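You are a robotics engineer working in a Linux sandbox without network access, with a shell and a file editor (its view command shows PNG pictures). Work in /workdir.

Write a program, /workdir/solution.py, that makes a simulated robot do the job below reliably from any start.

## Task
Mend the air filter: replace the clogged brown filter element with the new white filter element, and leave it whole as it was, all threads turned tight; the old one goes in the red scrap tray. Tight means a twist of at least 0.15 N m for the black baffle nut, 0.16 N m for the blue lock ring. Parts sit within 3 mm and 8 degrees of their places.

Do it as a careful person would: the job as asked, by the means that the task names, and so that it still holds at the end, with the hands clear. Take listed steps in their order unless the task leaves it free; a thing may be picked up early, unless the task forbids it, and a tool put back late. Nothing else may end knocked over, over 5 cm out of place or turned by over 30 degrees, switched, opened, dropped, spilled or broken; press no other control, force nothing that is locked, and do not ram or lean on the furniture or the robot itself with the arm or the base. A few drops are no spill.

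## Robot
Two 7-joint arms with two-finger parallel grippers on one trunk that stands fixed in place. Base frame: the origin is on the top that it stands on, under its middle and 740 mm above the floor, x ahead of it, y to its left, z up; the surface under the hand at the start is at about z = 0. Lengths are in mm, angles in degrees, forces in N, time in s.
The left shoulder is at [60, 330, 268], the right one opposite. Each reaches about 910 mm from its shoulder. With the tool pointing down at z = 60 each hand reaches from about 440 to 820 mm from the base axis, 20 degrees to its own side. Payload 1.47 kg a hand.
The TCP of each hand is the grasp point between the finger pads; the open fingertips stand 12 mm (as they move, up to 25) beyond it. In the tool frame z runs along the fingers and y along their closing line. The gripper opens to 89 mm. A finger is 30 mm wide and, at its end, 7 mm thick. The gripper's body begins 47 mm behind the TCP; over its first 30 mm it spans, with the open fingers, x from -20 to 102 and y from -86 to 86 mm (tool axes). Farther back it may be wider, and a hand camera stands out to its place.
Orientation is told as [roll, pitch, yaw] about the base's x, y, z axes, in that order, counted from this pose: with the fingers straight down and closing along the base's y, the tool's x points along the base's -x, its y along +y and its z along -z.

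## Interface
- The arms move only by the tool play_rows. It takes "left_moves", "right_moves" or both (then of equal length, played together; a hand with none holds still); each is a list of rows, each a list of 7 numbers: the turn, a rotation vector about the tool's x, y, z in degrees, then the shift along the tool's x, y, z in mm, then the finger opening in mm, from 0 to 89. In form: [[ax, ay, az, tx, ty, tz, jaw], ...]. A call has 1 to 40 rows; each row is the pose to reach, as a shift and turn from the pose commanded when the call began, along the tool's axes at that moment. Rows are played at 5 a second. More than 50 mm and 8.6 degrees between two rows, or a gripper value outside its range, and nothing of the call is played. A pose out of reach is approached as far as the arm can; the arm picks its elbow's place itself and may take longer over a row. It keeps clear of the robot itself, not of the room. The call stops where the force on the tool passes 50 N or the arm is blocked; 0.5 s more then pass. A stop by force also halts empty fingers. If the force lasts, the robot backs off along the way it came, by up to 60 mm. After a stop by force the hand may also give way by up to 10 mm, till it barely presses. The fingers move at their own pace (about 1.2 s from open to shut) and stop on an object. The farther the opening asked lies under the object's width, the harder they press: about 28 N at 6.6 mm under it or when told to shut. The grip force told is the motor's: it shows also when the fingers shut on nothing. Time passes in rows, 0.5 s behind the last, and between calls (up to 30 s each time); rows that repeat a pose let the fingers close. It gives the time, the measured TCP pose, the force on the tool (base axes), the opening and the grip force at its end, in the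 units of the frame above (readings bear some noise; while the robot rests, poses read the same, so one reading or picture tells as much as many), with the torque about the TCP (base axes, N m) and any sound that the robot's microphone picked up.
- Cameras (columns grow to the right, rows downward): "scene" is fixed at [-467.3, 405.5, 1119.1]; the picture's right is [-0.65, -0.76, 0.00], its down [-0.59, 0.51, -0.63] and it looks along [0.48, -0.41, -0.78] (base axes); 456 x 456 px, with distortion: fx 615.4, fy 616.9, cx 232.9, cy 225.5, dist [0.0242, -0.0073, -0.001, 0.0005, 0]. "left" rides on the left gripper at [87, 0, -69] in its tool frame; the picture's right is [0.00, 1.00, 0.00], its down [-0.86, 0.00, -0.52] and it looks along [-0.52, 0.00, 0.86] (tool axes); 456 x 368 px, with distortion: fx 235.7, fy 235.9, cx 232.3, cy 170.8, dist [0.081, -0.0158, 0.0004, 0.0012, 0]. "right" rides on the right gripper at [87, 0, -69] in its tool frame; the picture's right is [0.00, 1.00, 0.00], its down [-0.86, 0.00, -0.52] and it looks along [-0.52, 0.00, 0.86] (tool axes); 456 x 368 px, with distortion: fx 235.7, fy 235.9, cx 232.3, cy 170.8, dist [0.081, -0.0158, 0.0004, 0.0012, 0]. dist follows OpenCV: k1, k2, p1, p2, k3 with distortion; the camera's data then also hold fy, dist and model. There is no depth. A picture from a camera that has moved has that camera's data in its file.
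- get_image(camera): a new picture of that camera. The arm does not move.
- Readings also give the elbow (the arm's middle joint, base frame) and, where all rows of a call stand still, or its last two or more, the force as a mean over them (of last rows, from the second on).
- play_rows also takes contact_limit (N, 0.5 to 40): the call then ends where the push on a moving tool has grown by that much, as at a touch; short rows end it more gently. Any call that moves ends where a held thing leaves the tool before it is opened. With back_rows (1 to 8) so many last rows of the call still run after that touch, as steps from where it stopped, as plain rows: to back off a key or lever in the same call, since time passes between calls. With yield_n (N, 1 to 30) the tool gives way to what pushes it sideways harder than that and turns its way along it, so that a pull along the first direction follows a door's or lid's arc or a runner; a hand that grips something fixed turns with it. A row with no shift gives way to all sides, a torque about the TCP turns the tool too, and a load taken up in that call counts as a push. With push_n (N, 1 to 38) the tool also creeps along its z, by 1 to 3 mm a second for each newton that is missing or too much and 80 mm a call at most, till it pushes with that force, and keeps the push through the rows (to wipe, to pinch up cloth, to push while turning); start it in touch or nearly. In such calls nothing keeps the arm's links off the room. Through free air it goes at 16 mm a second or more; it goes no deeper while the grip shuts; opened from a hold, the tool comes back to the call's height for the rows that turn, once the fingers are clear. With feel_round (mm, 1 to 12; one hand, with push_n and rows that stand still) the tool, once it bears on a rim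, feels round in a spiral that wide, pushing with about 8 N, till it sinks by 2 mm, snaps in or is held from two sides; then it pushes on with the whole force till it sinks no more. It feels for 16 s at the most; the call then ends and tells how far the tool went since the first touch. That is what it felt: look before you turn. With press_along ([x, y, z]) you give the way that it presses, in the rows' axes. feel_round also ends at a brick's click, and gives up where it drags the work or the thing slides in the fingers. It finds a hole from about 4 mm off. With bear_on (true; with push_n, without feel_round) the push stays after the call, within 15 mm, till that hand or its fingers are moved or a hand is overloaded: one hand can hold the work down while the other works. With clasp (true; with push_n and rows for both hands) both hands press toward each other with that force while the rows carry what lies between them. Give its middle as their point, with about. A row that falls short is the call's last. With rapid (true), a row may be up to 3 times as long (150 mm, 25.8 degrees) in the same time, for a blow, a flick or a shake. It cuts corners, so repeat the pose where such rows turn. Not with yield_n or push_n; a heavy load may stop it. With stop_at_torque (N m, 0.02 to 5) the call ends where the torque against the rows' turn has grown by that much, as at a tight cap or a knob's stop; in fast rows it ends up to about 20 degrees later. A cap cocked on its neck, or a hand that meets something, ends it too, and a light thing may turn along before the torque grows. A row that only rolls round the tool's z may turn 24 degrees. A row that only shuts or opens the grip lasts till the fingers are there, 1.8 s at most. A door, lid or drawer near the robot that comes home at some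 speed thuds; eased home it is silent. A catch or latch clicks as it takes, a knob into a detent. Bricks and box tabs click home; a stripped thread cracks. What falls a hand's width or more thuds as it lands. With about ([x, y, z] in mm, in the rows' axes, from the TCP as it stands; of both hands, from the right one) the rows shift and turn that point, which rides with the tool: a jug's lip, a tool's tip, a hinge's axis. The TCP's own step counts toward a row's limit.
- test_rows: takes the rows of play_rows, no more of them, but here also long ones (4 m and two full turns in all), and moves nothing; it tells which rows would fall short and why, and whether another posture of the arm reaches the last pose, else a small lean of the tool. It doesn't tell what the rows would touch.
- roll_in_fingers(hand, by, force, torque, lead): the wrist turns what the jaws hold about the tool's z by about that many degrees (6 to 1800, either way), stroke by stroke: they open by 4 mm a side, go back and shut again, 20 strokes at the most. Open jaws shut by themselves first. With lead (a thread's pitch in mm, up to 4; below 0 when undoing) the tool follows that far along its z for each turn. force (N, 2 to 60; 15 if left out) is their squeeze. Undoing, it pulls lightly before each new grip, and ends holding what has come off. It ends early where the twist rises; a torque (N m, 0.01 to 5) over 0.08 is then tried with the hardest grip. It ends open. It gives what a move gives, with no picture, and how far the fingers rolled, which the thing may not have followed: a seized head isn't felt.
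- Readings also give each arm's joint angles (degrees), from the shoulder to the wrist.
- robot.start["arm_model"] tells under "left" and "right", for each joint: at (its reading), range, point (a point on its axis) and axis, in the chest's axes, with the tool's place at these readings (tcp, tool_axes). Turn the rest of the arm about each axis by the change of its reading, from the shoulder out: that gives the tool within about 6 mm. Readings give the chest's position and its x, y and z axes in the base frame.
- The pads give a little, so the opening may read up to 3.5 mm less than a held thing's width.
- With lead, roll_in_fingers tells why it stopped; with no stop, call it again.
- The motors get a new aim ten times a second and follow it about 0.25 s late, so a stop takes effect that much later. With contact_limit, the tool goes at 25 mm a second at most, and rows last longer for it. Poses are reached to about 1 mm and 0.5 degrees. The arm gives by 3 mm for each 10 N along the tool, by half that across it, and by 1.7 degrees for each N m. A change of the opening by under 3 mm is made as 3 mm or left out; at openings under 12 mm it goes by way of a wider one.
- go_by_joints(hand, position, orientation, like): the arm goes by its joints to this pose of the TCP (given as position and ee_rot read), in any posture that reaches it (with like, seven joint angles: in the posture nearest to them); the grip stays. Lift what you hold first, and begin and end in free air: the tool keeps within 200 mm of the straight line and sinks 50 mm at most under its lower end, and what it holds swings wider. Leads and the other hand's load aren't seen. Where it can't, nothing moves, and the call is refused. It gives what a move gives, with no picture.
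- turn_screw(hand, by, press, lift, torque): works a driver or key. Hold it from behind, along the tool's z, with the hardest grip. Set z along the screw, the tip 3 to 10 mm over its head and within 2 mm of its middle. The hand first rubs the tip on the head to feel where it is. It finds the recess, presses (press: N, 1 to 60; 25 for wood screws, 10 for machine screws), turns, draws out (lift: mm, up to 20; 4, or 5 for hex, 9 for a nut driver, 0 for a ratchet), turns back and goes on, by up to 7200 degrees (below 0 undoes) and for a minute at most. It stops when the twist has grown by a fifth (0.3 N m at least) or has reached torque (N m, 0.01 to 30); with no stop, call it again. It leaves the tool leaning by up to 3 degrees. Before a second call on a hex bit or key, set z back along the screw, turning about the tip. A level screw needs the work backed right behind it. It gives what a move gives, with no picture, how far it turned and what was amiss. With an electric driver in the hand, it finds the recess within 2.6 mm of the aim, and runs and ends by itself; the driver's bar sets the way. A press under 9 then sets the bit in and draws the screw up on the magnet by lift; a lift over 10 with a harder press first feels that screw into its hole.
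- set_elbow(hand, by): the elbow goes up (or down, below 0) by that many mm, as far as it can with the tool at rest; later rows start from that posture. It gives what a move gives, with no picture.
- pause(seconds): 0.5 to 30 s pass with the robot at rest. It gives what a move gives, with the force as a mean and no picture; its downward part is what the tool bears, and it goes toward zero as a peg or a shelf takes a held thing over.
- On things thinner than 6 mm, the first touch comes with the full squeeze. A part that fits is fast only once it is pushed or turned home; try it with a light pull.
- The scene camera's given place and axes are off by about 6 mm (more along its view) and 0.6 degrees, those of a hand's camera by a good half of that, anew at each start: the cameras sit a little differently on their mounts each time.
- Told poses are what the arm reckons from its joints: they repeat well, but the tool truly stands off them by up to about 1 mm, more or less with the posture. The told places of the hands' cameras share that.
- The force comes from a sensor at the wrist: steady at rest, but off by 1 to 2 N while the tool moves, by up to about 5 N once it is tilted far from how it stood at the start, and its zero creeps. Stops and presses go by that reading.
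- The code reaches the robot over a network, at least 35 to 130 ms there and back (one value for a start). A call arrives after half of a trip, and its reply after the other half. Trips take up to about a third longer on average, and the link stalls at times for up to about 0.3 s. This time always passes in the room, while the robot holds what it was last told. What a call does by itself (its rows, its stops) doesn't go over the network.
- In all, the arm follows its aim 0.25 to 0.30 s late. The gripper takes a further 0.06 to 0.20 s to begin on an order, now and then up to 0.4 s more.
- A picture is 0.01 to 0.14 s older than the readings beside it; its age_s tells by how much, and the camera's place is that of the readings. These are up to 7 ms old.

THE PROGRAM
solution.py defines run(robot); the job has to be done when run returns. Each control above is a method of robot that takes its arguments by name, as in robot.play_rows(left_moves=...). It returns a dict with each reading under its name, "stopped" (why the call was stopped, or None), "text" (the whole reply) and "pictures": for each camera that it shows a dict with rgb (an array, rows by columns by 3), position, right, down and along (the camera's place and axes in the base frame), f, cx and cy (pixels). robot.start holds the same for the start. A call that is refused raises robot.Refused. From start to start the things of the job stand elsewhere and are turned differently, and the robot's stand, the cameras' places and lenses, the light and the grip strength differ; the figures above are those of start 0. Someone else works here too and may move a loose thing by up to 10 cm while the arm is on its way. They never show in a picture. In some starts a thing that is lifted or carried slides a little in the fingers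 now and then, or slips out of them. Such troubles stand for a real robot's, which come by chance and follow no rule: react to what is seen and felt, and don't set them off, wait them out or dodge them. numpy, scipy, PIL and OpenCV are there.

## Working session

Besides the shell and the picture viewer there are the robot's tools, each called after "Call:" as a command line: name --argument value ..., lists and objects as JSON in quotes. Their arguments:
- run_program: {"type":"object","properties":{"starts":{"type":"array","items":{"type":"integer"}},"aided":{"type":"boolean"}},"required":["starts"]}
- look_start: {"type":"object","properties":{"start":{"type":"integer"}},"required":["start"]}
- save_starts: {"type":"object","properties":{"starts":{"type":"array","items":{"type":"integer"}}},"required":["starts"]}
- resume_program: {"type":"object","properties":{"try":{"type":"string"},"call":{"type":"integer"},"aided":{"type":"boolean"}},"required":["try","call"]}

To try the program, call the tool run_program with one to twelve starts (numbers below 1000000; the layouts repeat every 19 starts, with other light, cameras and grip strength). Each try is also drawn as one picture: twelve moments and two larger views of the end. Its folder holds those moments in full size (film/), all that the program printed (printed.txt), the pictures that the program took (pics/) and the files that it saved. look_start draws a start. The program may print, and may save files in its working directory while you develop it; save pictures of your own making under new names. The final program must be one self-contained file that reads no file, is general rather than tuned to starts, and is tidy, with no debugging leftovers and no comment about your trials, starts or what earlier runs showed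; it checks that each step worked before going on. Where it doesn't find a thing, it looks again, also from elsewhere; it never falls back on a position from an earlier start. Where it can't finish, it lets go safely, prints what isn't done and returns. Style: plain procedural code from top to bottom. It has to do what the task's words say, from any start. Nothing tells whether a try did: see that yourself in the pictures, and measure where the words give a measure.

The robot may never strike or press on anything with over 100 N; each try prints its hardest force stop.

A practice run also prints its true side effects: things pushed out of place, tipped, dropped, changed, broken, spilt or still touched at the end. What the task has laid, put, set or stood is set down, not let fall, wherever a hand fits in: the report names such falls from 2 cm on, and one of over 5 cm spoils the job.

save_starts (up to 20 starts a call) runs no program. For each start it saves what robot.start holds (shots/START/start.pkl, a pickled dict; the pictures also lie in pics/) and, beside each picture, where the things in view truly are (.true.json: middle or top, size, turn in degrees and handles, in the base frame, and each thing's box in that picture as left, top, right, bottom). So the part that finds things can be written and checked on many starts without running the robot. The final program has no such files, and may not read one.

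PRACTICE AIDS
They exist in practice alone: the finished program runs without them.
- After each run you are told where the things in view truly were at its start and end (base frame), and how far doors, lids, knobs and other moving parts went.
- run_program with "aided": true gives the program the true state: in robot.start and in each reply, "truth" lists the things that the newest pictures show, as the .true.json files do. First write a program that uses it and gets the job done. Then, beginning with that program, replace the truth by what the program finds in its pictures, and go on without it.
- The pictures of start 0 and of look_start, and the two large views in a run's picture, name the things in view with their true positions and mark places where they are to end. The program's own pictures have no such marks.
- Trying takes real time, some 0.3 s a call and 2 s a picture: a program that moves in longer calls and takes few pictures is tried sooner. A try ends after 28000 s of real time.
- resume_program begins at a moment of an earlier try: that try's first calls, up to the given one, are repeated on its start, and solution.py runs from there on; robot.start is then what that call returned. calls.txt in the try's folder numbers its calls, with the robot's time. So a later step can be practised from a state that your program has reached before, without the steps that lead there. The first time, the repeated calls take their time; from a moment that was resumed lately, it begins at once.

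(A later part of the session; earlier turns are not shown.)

```bash
cd /workdir && ls && ls dev && wc -l dev/main.py && sed -n 1,420p dev/main.py
```

```text
__pycache__
dev
mk.sh
mkexp.sh
pics
runs
shots
solution.py
start0
summ.py
ang.py
crop.py
e1.py
e10.py
e11.py
e12.py
e13.py
e14.py
e15.py
e16.py
e17.py
e18.py
e19.py
e2.py
e3.py
e4.py
e5.py
e6.py
e7.py
e8.py
e9.py
ed.py
elb.py
g.sh
lib0.py
lib1.py
lib2.py
lib3.py
main.py
main_v1.py
main_v2.py
mont.py
ov.py
shim.py
slides.py
t1.py
t10.py
t11.py
t12.py
t13.py
t14.py
t15.py
t16.py
t17.py
t18.py
t19.py
t2.py
t20.py
t21.py
t3.py
t4.py
t5.py
t6.py
t7.py
t8.py
t9.py
vis.py
1289 dev/main.py
"""Replaces the element of the air filter, with the left arm and its hand camera.

Lengths are in mm, angles in degrees, forces in N and torques in N m.
A pose is (x, y, z, yaw, pitch) of the left TCP. Every part is round; its foot is the middle of its lower end.
"""
from types import SimpleNamespace as Record

import cv2
import numpy as np
from scipy.optimize import least_squares
from scipy.spatial.transform import Rotation

UP = np.array([0.0, 0.0, 1.0])
FINGERS_DOWN = np.diag([-1.0, 1.0, -1.0])
ANY = 9.0
ATTEMPTS = 7

# The robot's own fixed bodies, as upright cylinders (x, y, radius, top).
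ROBOT_BODIES = [(0, 0, 55, 900), (50, 0, 37, 145), (60, 330, 66, 900), (60, -330, 66, 400)]
RIGHT_ARM_AWAY = [-150, 15, 45, 110, 0, 50, 90]
LEFT_SHOULDER = (60, 330)
WORK_YAW = 225
STEEPEST_PITCH = 70
TURNING_PLACES = [(240, 0), (240, 100), (320, 150), (210, -90)]
SURVEY_POSES = [(300, -130, 380, 0, 30), (330, 130, 380, 0, 30), (300, 110, 330, 0, 0)]
FURTHER_POSES = [(230, -200, 350, 0, 10), (260, -60, 330, 60, 10), (380, 160, 340, 90, 0), (240, -120, 340, 225, 0)]
MAP_CELL = 4
MAP_POINTS = np.dstack([*np.mgrid[-100:700:MAP_CELL, -600:600:MAP_CELL], np.zeros((200, 300))])

# A thread has its lead and its number of turns. The hand works it at a pitch, with the TCP at an offset from
# the axis and at a height (when tight), in strokes between two yaws; it aims well above the needed twist.
RING_THREAD = Record(name="lock ring", lead=2.0, turns=2.0, width=57.6, needed=0.16, aim=0.3,
                     pitch=30, offset=7.6, height=80.4, yaws=(-10, 70))
NUT_THREAD = Record(name="baffle nut", lead=1.0, turns=6.2, width=29.6, needed=0.15, aim=0.27,
                    pitch=0, offset=0.0, height=115.5, yaws=(170, 262))

# What is known of a part:
#   section   its outline as (radius, height); the guard's depends on the lock ring, see section_of
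#   tone      the limits of its brightness, warmth and greenness against the table
#   patch     (radius, height) of a circle on it that has this tone
#   sure      the edge score that close views of it exceed
#   width     the opening that holds it; grip: the TCP's height over its foot when it does
#   seat      the height of its foot in the filter; entry: the height from which it can touch on the way there
#   tilts     those at which it can rest when it has fallen over
#   mark      how far up its axis the tone's middle then is; waist: how far up the fingers then take it
ELEMENT = dict(section=[(7, 0), (12.25, 0), (12.25, 36), (7, 36)], radius=12.4, height=36, patch=(9.7, 36),
               width=24.6, grip=44, seat=52, entry=99, thread=None, tilts=(90,), mark=18, waist=29)
OLD = Record(name="clogged element", tone=((-ANY, 0.14, -0.16), (-0.08, 0.9, 0.1)), sure=0.6, **ELEMENT)
NEW = Record(name="new element", tone=((0.1, -0.16, -0.1), (ANY, 0.16, 0.1)), sure=0.53, **ELEMENT)
NUT = Record(name="baffle nut", section=[(3, 0), (15, 0), (15, 12), (0, 14.5), (0, 10), (3, 10)], radius=15,
             height=14.5, tone=((-ANY, -0.2, -0.15), (-0.33, 0.18, 0.12)), patch=(8, 13), sure=0.56,
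             width=29.6, grip=27.5, seat=94.2, entry=99, thread=NUT_THREAD, tilts=(88, 180), mark=7, waist=21)
BOWL = Record(name="filter bowl", radius=21, height=86,
              section=[(0, 0), (21.4, 0), (21.4, 6.6), (18.6, 6.6), (18.6, 63.5), (17.2, 68.2), (13.4, 72),
                       (8.7, 74.3), (4.9, 75.3), (4.9, 83.3), (3.2, 85.8), (0, 85.8)],
              tone=((-ANY, 0.25, 0.02), (ANY, ANY, 0.6)), patch=(2, 84), sure=0.37,
              width=38.2, grip=63, seat=52, entry=103, thread=None, tilts=(92,), mark=80, waist=46)
GUARD = Record(name="bowl guard", section=None, radius=29, height=58,
               tone=((-ANY, -ANY, -0.3), (-0.05, -0.2, 0.1)), patch=(26, 12), sure=0.55,
               width=44.5, grip=51, seat=61, entry=146, thread=RING_THREAD, tilts=(96, 97.5, 99), mark=8,
             waist=46)
PARTS = (GUARD, BOWL, NUT, OLD, NEW)
TRAY = Record(tone=((-ANY, 0.42, -ANY), (ANY, ANY, -0.22)), size=(100, 130), rim=35, floor=4)

job = Record()


class Trouble(Exception):
    """A step did not work."""


class NoWay(Trouble):
    """The arm cannot get to a pose."""


# ------------------------------------------------------------------------------------------------ geometry

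def unit(vectors):
    return vectors / (np.linalg.norm(vectors, axis=-1, keepdims=True) + 1e-9)


def direction(azimuth):
    angle = np.radians(azimuth)
    return np.stack([np.cos(angle), np.sin(angle), 0 * angle], -1)


def circle(radius, count=12):
    return radius * direction(np.arange(count) * 360 / count)


def square_grid(reach, step):
    steps = np.arange(-reach, reach + step / 2, step)
    return np.array([(x, y, 0) for x in steps for y in steps], float)


def at(place, height):
    return np.array([place[0], place[1], height], float)


def apart(a, b):
    return np.linalg.norm(np.asarray(a)[..., :2] - np.asarray(b)[..., :2], axis=-1)


def tilt_of(axis):
    return np.degrees(np.arccos(np.clip(axis[2], -1, 1)))


def tool_axes(yaw, pitch=0.0, roll=0.0):
    angles = np.stack(np.broadcast_arrays(roll, pitch, yaw), -1)
    return Rotation.from_euler("xyz", angles, degrees=True).as_matrix() @ FINGERS_DOWN


def pose_of(position, yaw, pitch=0.0):
    return np.array([*position, yaw, pitch], float)


def raised(pose, by):
    return pose + [0, 0, by, 0, 0]


def line(start, end, step=35.0, turn=7.5):
    """Poses from after start up to end, no more than a step and a turn apart."""
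    change = end - start
    count = int(np.ceil(max(np.linalg.norm(change[:3]) / step, np.linalg.norm(change[3:]) / turn, 1)))
    return start + change * np.arange(1, count + 1)[:, None] / count


def section_of(part, foot, axis=UP):
    """The part's section when it is placed so. The lock ring hangs down from the guard as far as it can; on a
    fallen guard it may have slid up, which tilts that further."""
    if part is not GUARD:
        return part.section
    on_thread = abs(foot[2] - GUARD.seat) < 4
    hang = np.clip(foot[2], 0, 8) - on_thread * np.clip(RING_THREAD.lead * RING_THREAD.undone / 360, 0, 4)
    hang = np.interp(tilt_of(axis), (96, 99), (hang, -10))
    skirt = 25.5 if hang >= 0 else 23
    return [(skirt, -hang), (29, -hang), (29, 16.3 - hang), (22.5, 16.3 - hang), (22.5, 58), (20.25, 58),
            (20.25, 0), (skirt, 0)]


def extent(part, axis):
    """How far the part reaches below and above its foot when its axis points that way."""
    radii, heights = np.array(section_of(part, np.zeros(3), axis)).T
    spread = radii * np.hypot(axis[0], axis[1])
    return (spread - heights * axis[2]).max(), (spread + heights * axis[2]).max()


def middle_of(part, foot, axis):
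    return foot + part.height / 2 * axis


# ------------------------------------------------------------------------------------------------ moving

def read_pose(hand="left"):
    roll, pitch, yaw = job.reply[hand + "_ee_rot"]
    return np.array(job.reply[hand + "_position"], float), tool_axes(yaw, pitch, roll)


def read_twist():
    return job.reply["left_torque"][2]


def read_force():
    return np.array(job.reply["left_contact_force"], float)


def track(gain):
    """Draws the reckoning of the commanded pose, on which all rows build, towards the measured pose."""
    position, axes = read_pose()
    turn = Rotation.from_matrix(job.axes.T @ axes).as_rotvec()
    job.position = job.position + gain * (position - job.position)
    job.axes = job.axes @ Rotation.from_rotvec(gain * turn).as_matrix()


def adopt_measured_pose():
    job.position, job.axes = read_pose()
    _, pitch, yaw = job.reply["left_ee_rot"]
    job.pose = pose_of(job.position, job.pose[3] + (yaw - job.pose[3] + 180) % 360 - 180, pitch)


def make_rows(way, position, axes, jaw):
    turns = Rotation.from_matrix(axes.T @ tool_axes(way[:, 3], way[:, 4])).as_rotvec(degrees=True)
    return np.column_stack([turns, (way[:, :3] - position) @ axes, np.full(len(way), jaw)]).tolist()


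def take_reply(reply, pose):
    """Notes where a move has ended, and checks that a held part is still there. Returns why it stopped."""
    job.reply = reply
    stopped = reply["stopped"] or ("out of reach" if "out of reach" in reply["text"] else None)
    slipped = job.held and (reply["left_gripper_width"] < job.held.width - 4 or reply["left_grasp_force"] < 3)
    if stopped or slipped:
        adopt_measured_pose()
    else:
        job.pose, job.position, job.axes = pose, pose[:3], tool_axes(*pose[3:])
    if slipped:
        part, job.held = job.held.part, None
        part.last_place = job.position
        raise Trouble(f"the {part.name} slipped out of the fingers")
    return stopped


def follow(way, **limits):
    """Plays the poses. Returns True if one of the given limits ended the way early."""
    for first in range(0, len(way), 40):
        poses = way[first:first + 40]
        rows = make_rows(poses, job.position, job.axes, job.jaw)
        stopped = take_reply(job.robot.play_rows(left_moves=rows, **limits), poses[-1])
        if stopped and (not limits or stopped == "out of reach"):
            raise Trouble(f"the arm was stopped ({stopped})")
        if stopped:
            return True
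    return False


def move(pose, step=35.0):
    """Goes straight to the pose through free air."""
    follow(line(job.pose, pose, step))
    track(1.0 if np.linalg.norm(read_pose()[0] - job.position) > 1.3 else 0.3)


def feel(pose, step, limit):
    """Goes straight towards the pose. Returns True if it touched something on the way."""
    return follow(line(job.pose, pose, step), contact_limit=limit)


def set_jaw(opening):
    job.jaw = float(opening)
    follow(job.pose[None])


def squeeze(width):
    """Shuts the fingers on a thing of that width. Returns whether they found it."""
    set_jaw(width - 7.5)
    return abs(job.reply["left_gripper_width"] - width) < 2.5 and job.reply["left_grasp_force"] > 8


def arm_chain(hand, joints):
    """The places of an arm's joints, and the position and axes of its tool, at these joint angles."""
    model = job.robot.start["arm_model"][hand]
    turns = unit(np.array(model["axis"])) * (joints - np.array(model["at"]))[:, None]
    axes, shift, places = np.eye(3), np.array(job.robot.start["chest position"], float), []
    for point, turn in zip(np.array(model["point"]), Rotation.from_rotvec(turns, degrees=True).as_matrix()):
        places.append(axes @ point + shift)
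        shift, axes = shift + axes @ (point - turn @ point), axes @ turn
    return places, axes @ model["tcp"] + shift, axes @ np.array(model["tool_axes"]).T


def posture(pose, like=None):
    """Joint angles of the left arm for the pose, or None. The elbow stands high, or else as in the posture
    given, and never further out than the shoulder, for there is a wall at that side."""
    low, high = np.array(job.robot.start["arm_model"]["left"]["range"]).T
    wanted = tool_axes(*pose[3:])

    def errors(joints):
        places, position, axes = arm_chain("left", joints)
        elbow = places[3] - places[1]
        sideways = np.cross(unit(at(places[4] - places[1], 0)), elbow)[2]
        liking = [joints[0] / 80, sideways / 30] if like is None else (joints - like) / 20
        beyond = np.maximum(np.maximum(low + 4 - joints, joints - high + 4), 0)
        return np.concatenate([position - pose[:3], 200 * (axes - wanted).ravel(), beyond,
                               [max(elbow[1] + 5, 0) / 8], liking])

    fit = least_squares(errors, [30, -10, 20, 120, 0, 60, pose[3] - 125] if like is None else like, max_nfev=40)
    return fit.x if np.abs(fit.fun[:19]).max() < 2 and fit.fun[19] < 5 else None


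def hops(start, start_joints, end, end_joints, depth=4):
    """Poses and postures up to the end, so close that going by joints keeps the tool near the straight line."""
    joints = (start_joints + end_joints) / 2
    first, middle, last = (np.append(position, 100 * axes[:, 2]) for _, position, axes in
                           (arm_chain("left", angles) for angles in (start_joints, joints, end_joints)))
    if depth == 0 or np.linalg.norm(middle - (first + last) / 2) < 9:
        return [(end, end_joints)]
    pose = (start + end) / 2
    joints = posture(pose, joints)
    if joints is None:
        raise NoWay(f"{np.round(pose)} is out of reach")
    return hops(start, start_joints, pose, joints, depth - 1) + hops(pose, joints, end, end_joints, depth - 1)


def swing_to(goal):
    """Goes to the pose by joints. Rows would leave the elbow's place to the arm, which does not see the room."""
    goal_joints = posture(goal)
    if goal_joints is None:
        raise NoWay(f"{np.round(goal)} is out of reach")
    for pose, joints in hops(job.pose, np.array(job.reply["left_joint angles"], float), goal, goal_joints):
        try:
            reply = job.robot.go_by_joints(hand="left", position=pose[:3].tolist(), like=joints.tolist(),
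                                           orientation=[0.0, float(pose[4]), float((pose[3] + 180) % 360 - 180)])
        except job.robot.Refused as refusal:
            raise NoWay(f"the arm cannot go to {np.round(pose)} ({refusal})")
        stopped = take_reply(reply, pose)
        if stopped:
            raise Trouble(f"the arm was stopped ({stopped})")


def put_right_arm_away():
    """Swings the right arm out to its own side, where it neither hides nor hinders anything."""
    position, axes = read_pose("right")
    _, pitch, yaw = job.reply["right_ee_rot"]
    way = line(pose_of(position, yaw, pitch), pose_of((330, -560, 450), yaw, pitch))
    job.reply = job.robot.play_rows(right_moves=make_rows(way, position, axes, 89.0))
    _, position, axes = arm_chain("right", RIGHT_ARM_AWAY)
    orientation = Rotation.from_matrix(axes @ FINGERS_DOWN).as_euler("xyz", degrees=True)
    job.reply = job.robot.go_by_joints(hand="right", position=position.tolist(), orientation=orientation.tolist(),
                                       like=RIGHT_ARM_AWAY)
    if np.linalg.norm(read_pose("right")[0] - position) > 40:
        raise Trouble("the right arm did not get out of the way")


# ------------------------------------------------------------------------------------------------ keeping clear

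def on_filter(part):
    return part.foot is not None and job.axis is not None and apart(part.foot, job.axis) < 8


def filter_top():
    """How high the filter reaches. A part whose place is not known may be on it."""
    stacked = [part for part in PARTS if on_filter(part) or part.foot is None]
    return max([99] + [part.seat + part.height for part in stacked if not (job.held and job.held.part is part)])


def obstacles(without=None):
    """The known things, but for one, as upright cylinders (x, y, radius, top)."""
    things = list(ROBOT_BODIES)
    if job.axis is not None:
        things += [(*job.axis[:2], 30, 70), (*job.axis[:2], 22, filter_top()), (*job.axis[:2], 58, 48)]
    if TRAY.middle is not None and without is not TRAY:
        things.append((*TRAY.middle[:2], 76, TRAY.rim))
    for part in PARTS:
        if part.foot is not None and part is not without and not on_filter(part):
            things.append((*part.foot[:2], part.radius, part.foot[2] + part.height))
    return np.array(things, float)


def map_cells(points):
    cells = np.round((points[..., :2] - MAP_POINTS[0, 0, :2]) / MAP_CELL).astype(int)
    return tuple(np.moveaxis(np.clip(cells, 0, np.array(MAP_POINTS.shape[:2]) - 1), -1, 0))


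def room_at(points):
    """The level distance to the nearest clutter that is none of the job's things."""
    cells = map_cells(points)
    return job.room[cells] + job.lean[cells] * points[..., 2] + 1000 * (points[..., 2] > 320)


def clearance(poses, jaw, without=None):
    """For each pose, the least gap between the hand, taken as balls, and the known things or the clutter."""
    balls = np.array([(0, side * (jaw / 2 + out), z, radius) for side in (-1, 1)
                      for out, z, radius in ((3, 10, 15), (10, -15, 17), (22, -55, 22))]
                     + [(0, -18, -105, 38), (0, 18, -105, 38), (0, 0, -160, 48), (0, 0, -230, 55), (0, 0, -280, 65),
                        (55, 0, -100, 25), (88, 0, -80, 32)])
    centres = poses[:, None, :3] + balls[:, :3] @ tool_axes(poses[:, 3], poses[:, 4]).transpose(0, 2, 1)
    things = obstacles(without)
    gaps = np.maximum(apart(centres[:, :, None], things) - things[:, 2], centres[..., 2:] - things[:, 3]).min(2)
    return (np.minimum(gaps, room_at(centres)) - balls[:, 3]).min(1)


def crowding(gaps, wanted):
    """The cost of having less room than wanted. The hand's model is generous, yet far too little is ruled out."""
    return np.where(gaps < -20, np.inf, np.maximum(wanted - gaps, 0) + 3 * np.maximum(-gaps, 0))


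def cramp(poses):
    """How much too near to the shoulder or the trunk the wrist is, so that rows would push the elbow out."""
    wrists = poses[..., :3] - 270 * tool_axes(poses[..., 3], poses[..., 4])[..., 2]
    return np.maximum(285 - apart(wrists, LEFT_SHOULDER), 0) + np.maximum(90 - wrists[..., 0], 0)


def slack(part):
    """The room kept under a carried part, in case it slides in the fingers."""
    return 10 + 0.3 * part.height


def cross_over(goal):
    """Goes to the pose at a height, by a place with room to turn where that is needed."""
    start = job.pose
    routes = [[goal]] + [[pose_of(at(place, start[2]), *start[3:]), pose_of(at(place, goal[2]), *goal[3:]), goal]
                         for place in TURNING_PLACES]

    def effort(route):
        way = np.vstack([line(a, b) for a, b in zip([start] + route, route)])
        return len(way) + np.maximum(20 - clearance(way, job.jaw), 0).sum()

    for route in sorted(routes, key=effort):
        try:
            for corner in route:
                swing_to(corner)
            return
        except NoWay:
            continue
    raise NoWay(f"there is no way to {np.round(goal[:3])}")


def travel(goal):
    """Goes to the pose over the top of everything. The hand is steeply pitched only over the way's ends."""
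    height = filter_top() + 42
    if job.held:
        height = filter_top() + job.held.part.grip + 8 * (job.held.part is GUARD) + slack(job.held.part)
    start, end = (raised(pose, max(height - pose[2], 0)) for pose in (job.pose, goal))
    first, last = (np.append(pose[:4], np.clip(pose[4], -35, 35)) for pose in (start, end))
    if start[2] > job.pose[2] + 1:
        if cramp(start) and start[4] == first[4]:
            swing_to(start)
        else:
            move(start, 20)
    if start[4] != first[4]:
        swing_to(first)
    cross_over(last)
    if end[4] != last[4]:
        swing_to(end)
    if end[2] > goal[2] + 1:
        if cramp(goal):
            swing_to(goal)
        elif feel(goal, 5, 8):
            raise Trouble("the hand met something on its way down")


def best_pose(poses, costs):
    """The index of the cheapest pose in reach. Poses like those already tried in this step come last."""
```

```bash
cd /workdir && sed -n 420,860p dev/main.py
```

```text
    """The index of the cheapest pose in reach. Poses like those already tried in this step come last."""
    costs = costs + 0.4 * cramp(poses)
    for tried in job.tried_poses:
        costs = costs + 30 * (abs(poses - tried).max(1) < 20)
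    for index in np.argsort(costs)[:min(np.isfinite(costs).sum(), 40)]:
        if posture(poses[index]) is not None and posture(raised(poses[index], 110)) is not None:
            job.tried_poses.append(poses[index])
            return index
    raise NoWay(f"the hand cannot get to {np.round(poses[costs.argmin(), :3])}")


def overlook(place, height, turn=0):
    """Brings the hand to that height over the place, or near there where it has room, turned by about that much."""
    poses = np.array([pose_of(at(place, height) + shift, yaw) for yaw in range(0, 270, 15)
                      for shift in square_grid(45, 45)])
    costs = crowding(clearance(poses, job.jaw) - 20, 5) + 0.3 * apart(poses, place)
    travel(poses[best_pose(poses, costs + 0.05 * abs(abs(poses[:, 3] - job.pose[3]) - turn))])


# ------------------------------------------------------------------------------------------------ pictures

def bare_table(slopes, rgb):
    """Mask of the bare table: the largest smooth stretch that reaches into the picture's upper half."""
    slope = np.linalg.norm(cv2.GaussianBlur(np.dstack(slopes), (0, 0), 1.0), axis=2)
    smooth = (slope < max(0.011, 2.5 * np.median(slope))).astype(np.uint8)
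    _, labels = cv2.connectedComponents(cv2.erode(smooth, cv2.getStructuringElement(cv2.MORPH_ELLIPSE, (9, 9))))
    upper = slice(len(labels) // 2)
    sizes = np.bincount(labels[upper].ravel(), weights=rgb[upper].min(2).ravel(), minlength=2)
    table = (labels == 1 + sizes[1:].argmax()).astype(np.uint8)
    return cv2.dilate(table, cv2.getStructuringElement(cv2.MORPH_ELLIPSE, (13, 13))).astype(np.float32)


def tones_against(rgb, bare):
    """Brightness, warmth and greenness against the table nearby, which cancels light and colour cast."""
    weight = cv2.GaussianBlur(bare, (0, 0), 20)[..., None]
    usual = np.median(rgb[bare > 0] if bare.any() else rgb[:, 0], 0)
    table = (cv2.GaussianBlur(rgb * bare[..., None], (0, 0), 20) + 0.01 * usual) / (weight + 0.01)
    mix = np.float32([[1 / 3, 1, -0.5], [1 / 3, 0, 1], [1 / 3, -1, -0.5]])
    return np.log((rgb + 10) / (table + 10)) @ mix


def tone_mask(view, tone):
    return ((view.tones > tone[0]) & (view.tones < tone[1])).all(2).astype(np.float32)


def make_view(picture):
    rgb = cv2.GaussianBlur(picture["rgb"].astype(np.float32), (0, 0), 0.8)
    level = cv2.GaussianBlur(rgb, (0, 0), 4) + 25
    mix = np.float32([[1 / 3, 1.2, -0.6], [1 / 3, 0, 1.2], [1 / 3, -1.2, -0.6]])
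    slopes = [cv2.Sobel(rgb, cv2.CV_32F, dx, 1 - dx) / 8 / level @ mix for dx in (1, 0)]
    bare = bare_table(slopes, rgb)
    return Record(slopes=slopes, bare=bare, tones=tones_against(rgb, bare),
                  told_eye=np.array(picture["position"], float),
                  told_axes=np.column_stack([picture[key] for key in ("right", "down", "along")]),
                  matrix=np.array([[picture["f"], 0, picture["cx"]],
                                   [0, picture.get("fy", picture["f"]), picture["cy"]], [0, 0, 1]]),
                  dist=np.array(picture.get("dist", np.zeros(5)), float))


def mount_view(view, mount):
    """Corrects the camera's told place by the shift and turn that it has on its mount."""
    view.eye = view.told_eye + view.told_axes @ mount[:3]
    view.axes = view.told_axes @ Rotation.from_rotvec(mount[3:], degrees=True).as_matrix()
    return view


def look():
    """Takes a picture with the left hand's camera and prepares it."""
    return mount_view(make_view(job.robot.get_image(camera="left")["pictures"]["left"]), job.mount)


def views_around(place, height):
    """Pictures from above the place, and then from further off, for as long as more are asked for."""
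    for count, pose in enumerate([None, None] + SURVEY_POSES + FURTHER_POSES):
        try:
            if pose is None:
                overlook(place, height + 50 * count, 90 * count)
            else:
                travel(np.array(pose, float))
        except NoWay:
            continue
        yield look()


def project(view, points):
    local = (points - view.eye) @ view.axes
    x, y = np.moveaxis(np.clip(local[..., :2] / np.maximum(local[..., 2:], 1), -1.3, 1.3), -1, 0)
    k1, k2, p1, p2, k3 = view.dist
    r2 = x * x + y * y
    gain = 1 + r2 * (k1 + r2 * (k2 + r2 * k3))
    bent = np.stack([x * gain + 2 * p1 * x * y + p2 * (r2 + 2 * x * x),
                     y * gain + 2 * p2 * x * y + p1 * (r2 + 2 * y * y)], -1)
    return bent * np.diag(view.matrix)[:2] + view.matrix[:2, 2]


def back_project(view, pixels, height):
    flat = cv2.undistortPoints(np.reshape(pixels, (-1, 1, 2)).astype(float), view.matrix, view.dist)[:, 0]
    rays = np.column_stack([flat, np.ones(len(flat))]) @ view.axes.T
    points = view.eye + rays * ((height - view.eye[2]) / np.minimum(rays[:, 2:], -0.05))
    return points.reshape(np.shape(pixels)[:-1] + (3,))


def sample(image, pixels):
    flat = pixels.reshape(-1, pixels.shape[-2], 2).astype(np.float32)
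    return cv2.remap(image, flat, None, cv2.INTER_LINEAR, borderValue=0).reshape(pixels.shape[:-1] + image.shape[2:])


# ------------------------------------------------------------------------------------------------ fitting outlines

def outline(view, section, foot, axis):
    """The edges that a round part shows in the view, as points with their tangents."""
    eye = view.eye - foot + [0.01, 0.02, 0.03]
    side = unit(eye - axis * (eye @ axis))
    frame = np.array([side, np.cross(axis, side), axis])
    eye = frame @ eye
    corners = np.array(section, float)
    runs = np.roll(corners, -1, 0) - corners
    normals = unit(runs)[:, ::-1] * [1, -1]
    points, tangents = [], []
    for (r, z), run, normal, before in zip(corners, runs, normals, np.roll(normals, 1, 0)):
        cos, sin, _ = circle(1, int(12 + 2.4 * r)).T
        facing = [n[0] * (eye[0] * cos - r) + n[1] * (eye[2] - z) > 0 for n in (normal, before)]
        rim = (facing[0] | facing[1] if normal @ before < 0.5 else facing[0] ^ facing[1]) & (r > 0)
        points.append(np.column_stack([r * cos, r * sin, z + 0 * cos])[rim])
        tangents.append(np.column_stack([-sin, cos, 0 * cos])[rim])
        cos = (r - normal[1] * (eye[2] - z) / max(normal[0], 1e-6)) / eye[0]
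        if normal[0] > 0 and abs(cos) < 1:
            count = int(np.hypot(*run) / 2.5) + 1
            radii, heights = ([r, z] + run * (np.arange(count)[:, None] + 0.5) / count).T
            for sin in np.sqrt(1 - cos * cos) * np.array([-1, 1]):
                points.append(np.column_stack([radii * cos, radii * sin, heights]))
                tangents.append(np.tile(unit(np.array([run[0] * cos, run[0] * sin, run[1]])), (count, 1)))
    points, tangents = np.vstack(points), np.vstack(tangents)
    solid = cv2.fillPoly(np.zeros((700, 200), np.uint8), [np.int32(np.round(corners * 5 + [0, 100]))], 1)
    solid = cv2.erode(solid, np.ones((3, 3), np.uint8))
    rays = points + unit(eye - points) * np.arange(1.0, 90.0)[:, None, None]
    hidden = sample(solid, np.dstack([np.hypot(rays[..., 0], rays[..., 1]) * 5, rays[..., 2] * 5 + 100])).any(0)
    return Record(view=view, foot=foot, points=points[~hidden] @ frame + foot, tangents=tangents[~hidden] @ frame)


def moved(edges, foot, turn=np.eye(3)):
    return Record(view=edges.view, foot=foot, points=(edges.points - edges.foot) @ turn.T + foot,
                  tangents=edges.tangents @ turn.T)


def image_normals(edges):
    step = unit(project(edges.view, edges.points + 0.3 * edges.tangents) - project(edges.view, edges.points))
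    return step[..., ::-1] * [1, -1]


def edge_strength(view, pixels, normals):
    """How much the picture changes across and along an expected edge."""
    slope_x, slope_y = (sample(slope, pixels) for slope in view.slopes)
    nx, ny = normals[..., :1], normals[..., 1:]
    return np.linalg.norm(slope_x * nx + slope_y * ny, axis=-1), np.linalg.norm(slope_x * ny - slope_y * nx, axis=-1)


def edge_score(edges, shifts=np.zeros((1, 3))):
    """For each shift of an outline, from 0 to 1, how well it lies on the picture's edges."""
    across, along = edge_strength(edges.view, project(edges.view, edges.points + shifts[:, None]), image_normals(edges))
    clean = np.maximum(across - along, 0)
    return (clean / (clean + 0.025)).mean(1)


def match_edges(edges, reach=2.0):
    """For each outline point the nearby edge of the picture: its pixel, its normal and a weight."""
    pixels, normals = project(edges.view, edges.points), image_normals(edges)
    steps = np.arange(-reach, reach + 0.01, 0.25)
    across, along = edge_strength(edges.view, pixels + steps[:, None, None] * normals, normals)
    best, top = across.argmax(0), across.max(0)
    crest = np.maximum(across - 0.8 * top, 0)
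    offsets = steps @ crest / (crest.sum(0) + 1e-9)
    clean = np.maximum(top - along[best, np.arange(len(best))], 0)
    weights = clean / (clean + 0.03) * (best > 0) * (best < len(steps) - 1)
    return pixels + offsets[:, None] * normals, normals, weights


def edge_errors(outlines, matches):
    return np.concatenate([((project(edges.view, edges.points) - pixels) * normals).sum(1) * weights
                           for edges, (pixels, normals, weights) in zip(outlines, matches)])


def best_shift(views, section, foot, axis, shifts):
    """The part, shifted to where its outline lies best: its foot, its axis and the edge score."""
    scores = np.mean([edge_score(outline(view, section, foot, axis), shifts) for view in views], 0)
    return Record(foot=foot + shifts[scores.argmax()], axis=axis, score=scores.max())


def fit_outline(views, section, guess, shifts, turn=0.0):
    """Refines the guess. It may move along the shifts and turn about the upright, each as far as is likely.
    The fit's merit counts the outline points that lie right on an edge, less a charge for every point."""
    outlines = [outline(view, section, guess.foot, guess.axis) for view in views]

    def placed(amounts):
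        foot = guess.foot + amounts[1:] @ shifts
        rotation = Rotation.from_rotvec(amounts[0] * turn * UP, degrees=True).as_matrix()
        return [moved(edges, foot, rotation) for edges in outlines], rotation

    amounts = np.zeros(1 + len(shifts))
    for reach in (3.0, 2.0, 1.75):
        matches = [match_edges(edges, reach) for edges in placed(amounts)[0]]
        amounts = least_squares(lambda a: np.append(edge_errors(placed(a)[0], matches), 0.5 * a), amounts,
                                loss="soft_l1", f_scale=0.4).x
    fitted, rotation = placed(amounts)
    weights = np.concatenate([weights for _, _, weights in matches])
    hits = weights * np.exp(-(edge_errors(fitted, matches) / (weights + 1e-9)) ** 2)
    return Record(foot=fitted[0].foot, axis=rotation @ guess.axis, merit=(hits - 0.2).sum(),
                  score=np.mean([edge_score(edges) for edges in fitted]))


def fit_resting(views, part, foot, axis, reach):
    """The best fit of the part where it rests in about that way, within reach of that foot."""
    section = section_of(part, foot, axis)
    guess = best_shift(views, section, foot, axis, square_grid(reach, 1))
    return fit_outline(views, section, guess, 3 * np.eye(3)[:2], turn=4.0 * (abs(axis[2]) < 0.9))


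def best_fit(fits):
    return max(fits, key=lambda fit: fit.merit, default=Record(foot=None, axis=UP, score=0.0, merit=-np.inf))


# ------------------------------------------------------------------------------------------------ finding things

def tone_spots(view, tone, radius, height, apron):
    """The places at that height where a circle of that radius has the tone and its surroundings have not, with
    open ground at the apron's distance. The clearest come first."""
    rows, columns = view.bare.shape
    centres = back_project(view, np.dstack(np.meshgrid(np.arange(0, columns, 2), np.arange(0, rows, 2))), height)

    def share(mask, middles, distance):
        return sample(mask, project(view, middles + circle(distance)[:, None, None])).mean(0)

    mask = tone_mask(view, tone)
    colour = cv2.GaussianBlur(share(mask, centres, radius) - share(mask, centres, 1.3 * radius + 9), (0, 0), 0.7)
    ground = share(np.maximum(view.bare, tone_mask(view, TRAY.tone)), centres * [1, 1, 0], apron)
    peaks = (colour > 0.2) & (ground > 0.2) & (colour >= cv2.dilate(colour, np.ones((7, 7), np.uint8)))
    spots = []
    for spot in centres[peaks][np.argsort(-(colour * np.sqrt(ground))[peaks])]:
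        if not spots or apart(spots, spot).min() > 7:
            spots.append(spot)
    return spots


def spot_standing(view, part, floor, apron):
    """The best fit of the part standing upright at that height."""
    radius, height = part.patch
    spots = tone_spots(view, part.tone, radius, floor + height, apron)
    return best_fit(fit_resting([view], part, at(spot, floor), UP, 7) for spot in spots[:6])


def spot_tray(view):
    """Notes the tray's place if the picture shows its whole rim. Returns whether it does."""
    mask = cv2.morphologyEx(tone_mask(view, TRAY.tone).astype(np.uint8), cv2.MORPH_CLOSE, np.ones((5, 5), np.uint8))
    for contour in cv2.findContours(mask, cv2.RETR_EXTERNAL, cv2.CHAIN_APPROX_NONE)[0]:
        box = cv2.minAreaRect(back_project(view, contour[:, 0], TRAY.rim)[:, :2].astype(np.float32))
        excess = np.sort(box[1]) - TRAY.size
        whole = contour.min() > 1 and (contour.max(0) < np.array(mask.shape[::-1]) - 2).all()
        if whole and excess.min() > -10 and excess.max() < 28:
            TRAY.middle, TRAY.corners = at(box[0], TRAY.floor), cv2.boxPoints(box)
            return True
    return False


def map_clutter(views):
    """Maps the open ground, and the distance to whatever stands on the table besides the robot and the job's
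    things. A front that faces the robot, short of the back wall, is the leaflet's, which leans away."""
    free = np.any([sample(view.bare, project(view, MAP_POINTS)) > 0.5 for view in views], 0)
    job.ground = free | (apart(MAP_POINTS, TRAY.middle) < 95) | (apart(MAP_POINTS, NEW.foot) < 25)
    known = [(job.axis, 105), (TRAY.middle, 100), (NEW.foot, 45)] + [(body, 120) for body in ROBOT_BODIES]
    for place, radius in known:
        free |= apart(MAP_POINTS, place) < radius
    free |= MAP_POINTS[..., 0] < 110
    free = cv2.morphologyEx(free.astype(np.uint8), cv2.MORPH_CLOSE, np.ones((3, 3), np.uint8))
    outside, inside = (cv2.distanceTransform(mask, cv2.DIST_L2, 5) for mask in (free, 1 - free))
    job.room = MAP_CELL * (outside - inside)
    facing = np.clip(-np.gradient(cv2.GaussianBlur(job.room, (0, 0), 2), MAP_CELL, axis=0), 0, 1)
    job.lean = 0.4 * facing ** 2 * (MAP_POINTS[..., 0] + facing * job.room < 520)


def set_filter_axis(place):
    job.axis = at(place, 0)
    for part in (GUARD, BOWL, NUT, OLD):
        part.foot = at(place, part.seat)


def survey():
    """Looks over the table from high up till it has found the filter, the new element and the tray.
    Returns the views, of which each further attempt takes more."""
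    views, guards, elements = [], [], []
    for pose in SURVEY_POSES + FURTHER_POSES:
        travel(np.array(pose, float))
        views.append(look())
        guards.append(spot_standing(views[-1], GUARD, GUARD.seat, 90))
        elements.append(spot_standing(views[-1], NEW, 0, 32))
        if TRAY.middle is None:
            spot_tray(views[-1])
        last = pose is FURTHER_POSES[-1]
        sure = 0.42 if last else 0.55
        found = {"filter": best_fit(guards).score > sure, NEW.name: best_fit(elements).score > sure,
                 "tray": TRAY.middle is not None}
        if all(found.values()) and (last or len(views) >= len(SURVEY_POSES) + job.attempt):
            set_filter_axis(best_fit(guards).foot)
            NEW.foot = best_fit(elements).foot
            return views
    raise Trouble("I cannot find the " + " or the ".join(name for name in found if not found[name]))


def calibrate():
    """Looks at the filter from all round, and fits its axis together with the camera's error on its mount."""
    foot, section = GUARD.foot, section_of(GUARD, GUARD.foot)
    outlines = []
    for pose in ((0, 0, 200, 262, 0), (0, 0, 172, WORK_YAW, 0), (0, 0, 200, 180, 0), (40, 40, 230, 100, 0),
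                 (40, 0, 185, 60, 30), (40, 0, 230, 0, 30)):
        travel(pose + pose_of(job.axis, 0))
        view = look()
        outlines.append(outline(view, section, best_shift([view], section, foot, UP, square_grid(16, 1)).foot, UP))
    matches = [match_edges(edges) for edges in outlines]

    def errors(guess):
        for edges in outlines:
            mount_view(edges.view, guess[:6])
        placed = [moved(edges, foot + [*guess[6:], 0]) for edges in outlines]
        return np.concatenate([guess[:3] / 8, guess[3:6] / 0.8, edge_errors(placed, matches)])

    guess = np.zeros(8)
    for _ in range(3):
        guess = least_squares(errors, guess, loss="soft_l1", f_scale=0.4).x
        seen = foot + [*guess[6:], 0]
        outlines = [outline(mount_view(edges.view, guess[:6]), section, seen, UP) for edges in outlines]
        matches = [match_edges(edges, 1.75) for edges in outlines]
    if np.median([edge_score(edges) for edges in outlines]) < 0.5:
        raise Trouble("the close views of the filter do not agree")
    job.mount = guess[:6]
    set_filter_axis(seen)


def find_things():
    views = survey()
    map_clutter(views)
    calibrate()
    map_clutter([mount_view(view, job.mount) for view in views])


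def find_tray():
    """Finds the tray anew, for it may have been moved. Returns the view that shows it."""
    for view in views_around(TRAY.middle, 225):
        if spot_tray(view):
            return view
    raise Trouble("I cannot find the tray")


def in_tray(place):
    return cv2.pointPolygonTest(TRAY.corners, place[:2].tolist(), True) > 5


def open_spots(view, part, radius, height):
    """The best few spots of the part's tone that are on open ground, where no other part stands."""
    others = [other for other in PARTS if other.foot is not None]
    return [spot for spot in tone_spots(view, part.tone, radius, height, part.radius + 25)
            if job.ground[map_cells(spot)] and all(apart(spot, other.foot) > other.radius for other in others)][:5]


def possible_rests(view, part):
    """The ways in which a lost part may rest, as foot, axis and how far off that may be: where the picture
    shows its tone, upright or fallen, or back on the filter."""
    rests = [(spot, UP, 8) for spot in open_spots(view, part, *part.patch)]
    for spot in open_spots(view, part, min(part.patch[0], 9), part.radius):
        for tilt in np.radians(part.tilts):
            for azimuth in range(0, 360, 12 if tilt < 3 else 360):
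                axis = np.sin(tilt) * direction(azimuth) + np.cos(tilt) * UP
                rests.append((spot - part.mark * axis, axis, 0.8 * part.radius))
    rests = [(at(foot, TRAY.floor * in_tray(foot) + extent(part, axis)[0]), axis, reach) for foot, axis, reach in rests]
    radius, height = part.patch
    if any(apart(spot, job.axis) < 12 for spot in tone_spots(view, part.tone, radius, part.seat + height, 100)):
        rests += [(at(job.axis, part.seat + proud), UP, 2) for proud in (0, 5, 10)]
    return rests


def best_rest(views, part, rests):
    guesses = [best_shift(views, section_of(part, foot, axis), foot, axis, square_grid(reach, 2))
               for foot, axis, reach in rests]
    guesses.sort(key=lambda guess: -guess.score)
    return best_fit(fit_resting(views, part, guess.foot, guess.axis, 2) for guess in guesses[:8])


def close_views(part, guess):
    """Two pictures of the place of the guess, from different sides."""
    views = []
    for height, turn in ((130, 0), (110, 90)):
        overlook(middle_of(part, guess.foot, guess.axis), guess.foot[2] + extent(part, guess.axis)[1] + height, turn)
        views.append(look())
    return views


def locate(part):
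    """Finds a lost part and the way it rests. What looks like it from afar has to do so from close by, too."""
    set_jaw(89)
    for view in views_around(part.last_place, 260):
        rests = possible_rests(view, part)
        for _ in range(2):
            guess = best_rest([view], part, rests)
            if guess.score < part.sure - 0.1:
                break
            try:
                fit = best_rest(close_views(part, guess), part, rests)
            except NoWay:
                fit = best_fit([])
            if fit.score > part.sure and fit.merit > 0:
                part.foot, part.axis = fit.foot, fit.axis
                return
            rests = [(foot, axis, reach) for foot, axis, reach in rests
                     if apart(foot + part.mark * axis, guess.foot + part.mark * guess.axis) > 35]
    raise Trouble(f"I cannot find the {part.name}")


def see_again(part, view, reach):
    """Corrects the part's place by the view. Returns False, and takes it for lost, if it is not there."""
    fit = fit_resting([view], part, part.foot, part.axis, reach)
    part.last_place = part.foot
    part.foot, part.axis = (fit.foot if fit.score > min(part.sure, 0.42) else None), fit.axis
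    return part.foot is not None


# ------------------------------------------------------------------------------------------------ taking parts

def opening_for(part, width):
    return max(width + 20, 2 * part.radius + 10)


def standing_grips(part):
    """Ways to take an upright part: the pose, the opening that holds it, the pitch for setting it down, a cost."""
    return [Record(pose=pose_of(part.foot + (part.grip - 12) * UP - 12 * tool_axes(yaw, pitch)[:, 2], yaw, pitch),
                   width=part.width, pitch=pitch, cost=0.02 * abs(yaw - WORK_YAW) + 0.5 * abs(pitch))
            for yaw in range(0, 270, 15) for pitch in ((0,) if part is NUT else (0, -15, -25))]


def fallen_grips(part, foot, axis):
    """Ways to take a fallen part. Where its top points to the camera's side, pitching the hand stands it up;
    any other grip serves only to bring it to a better place."""
    tilt, heading = tilt_of(axis), np.degrees(np.arctan2(axis[1], axis[0]))
    grips = []
```

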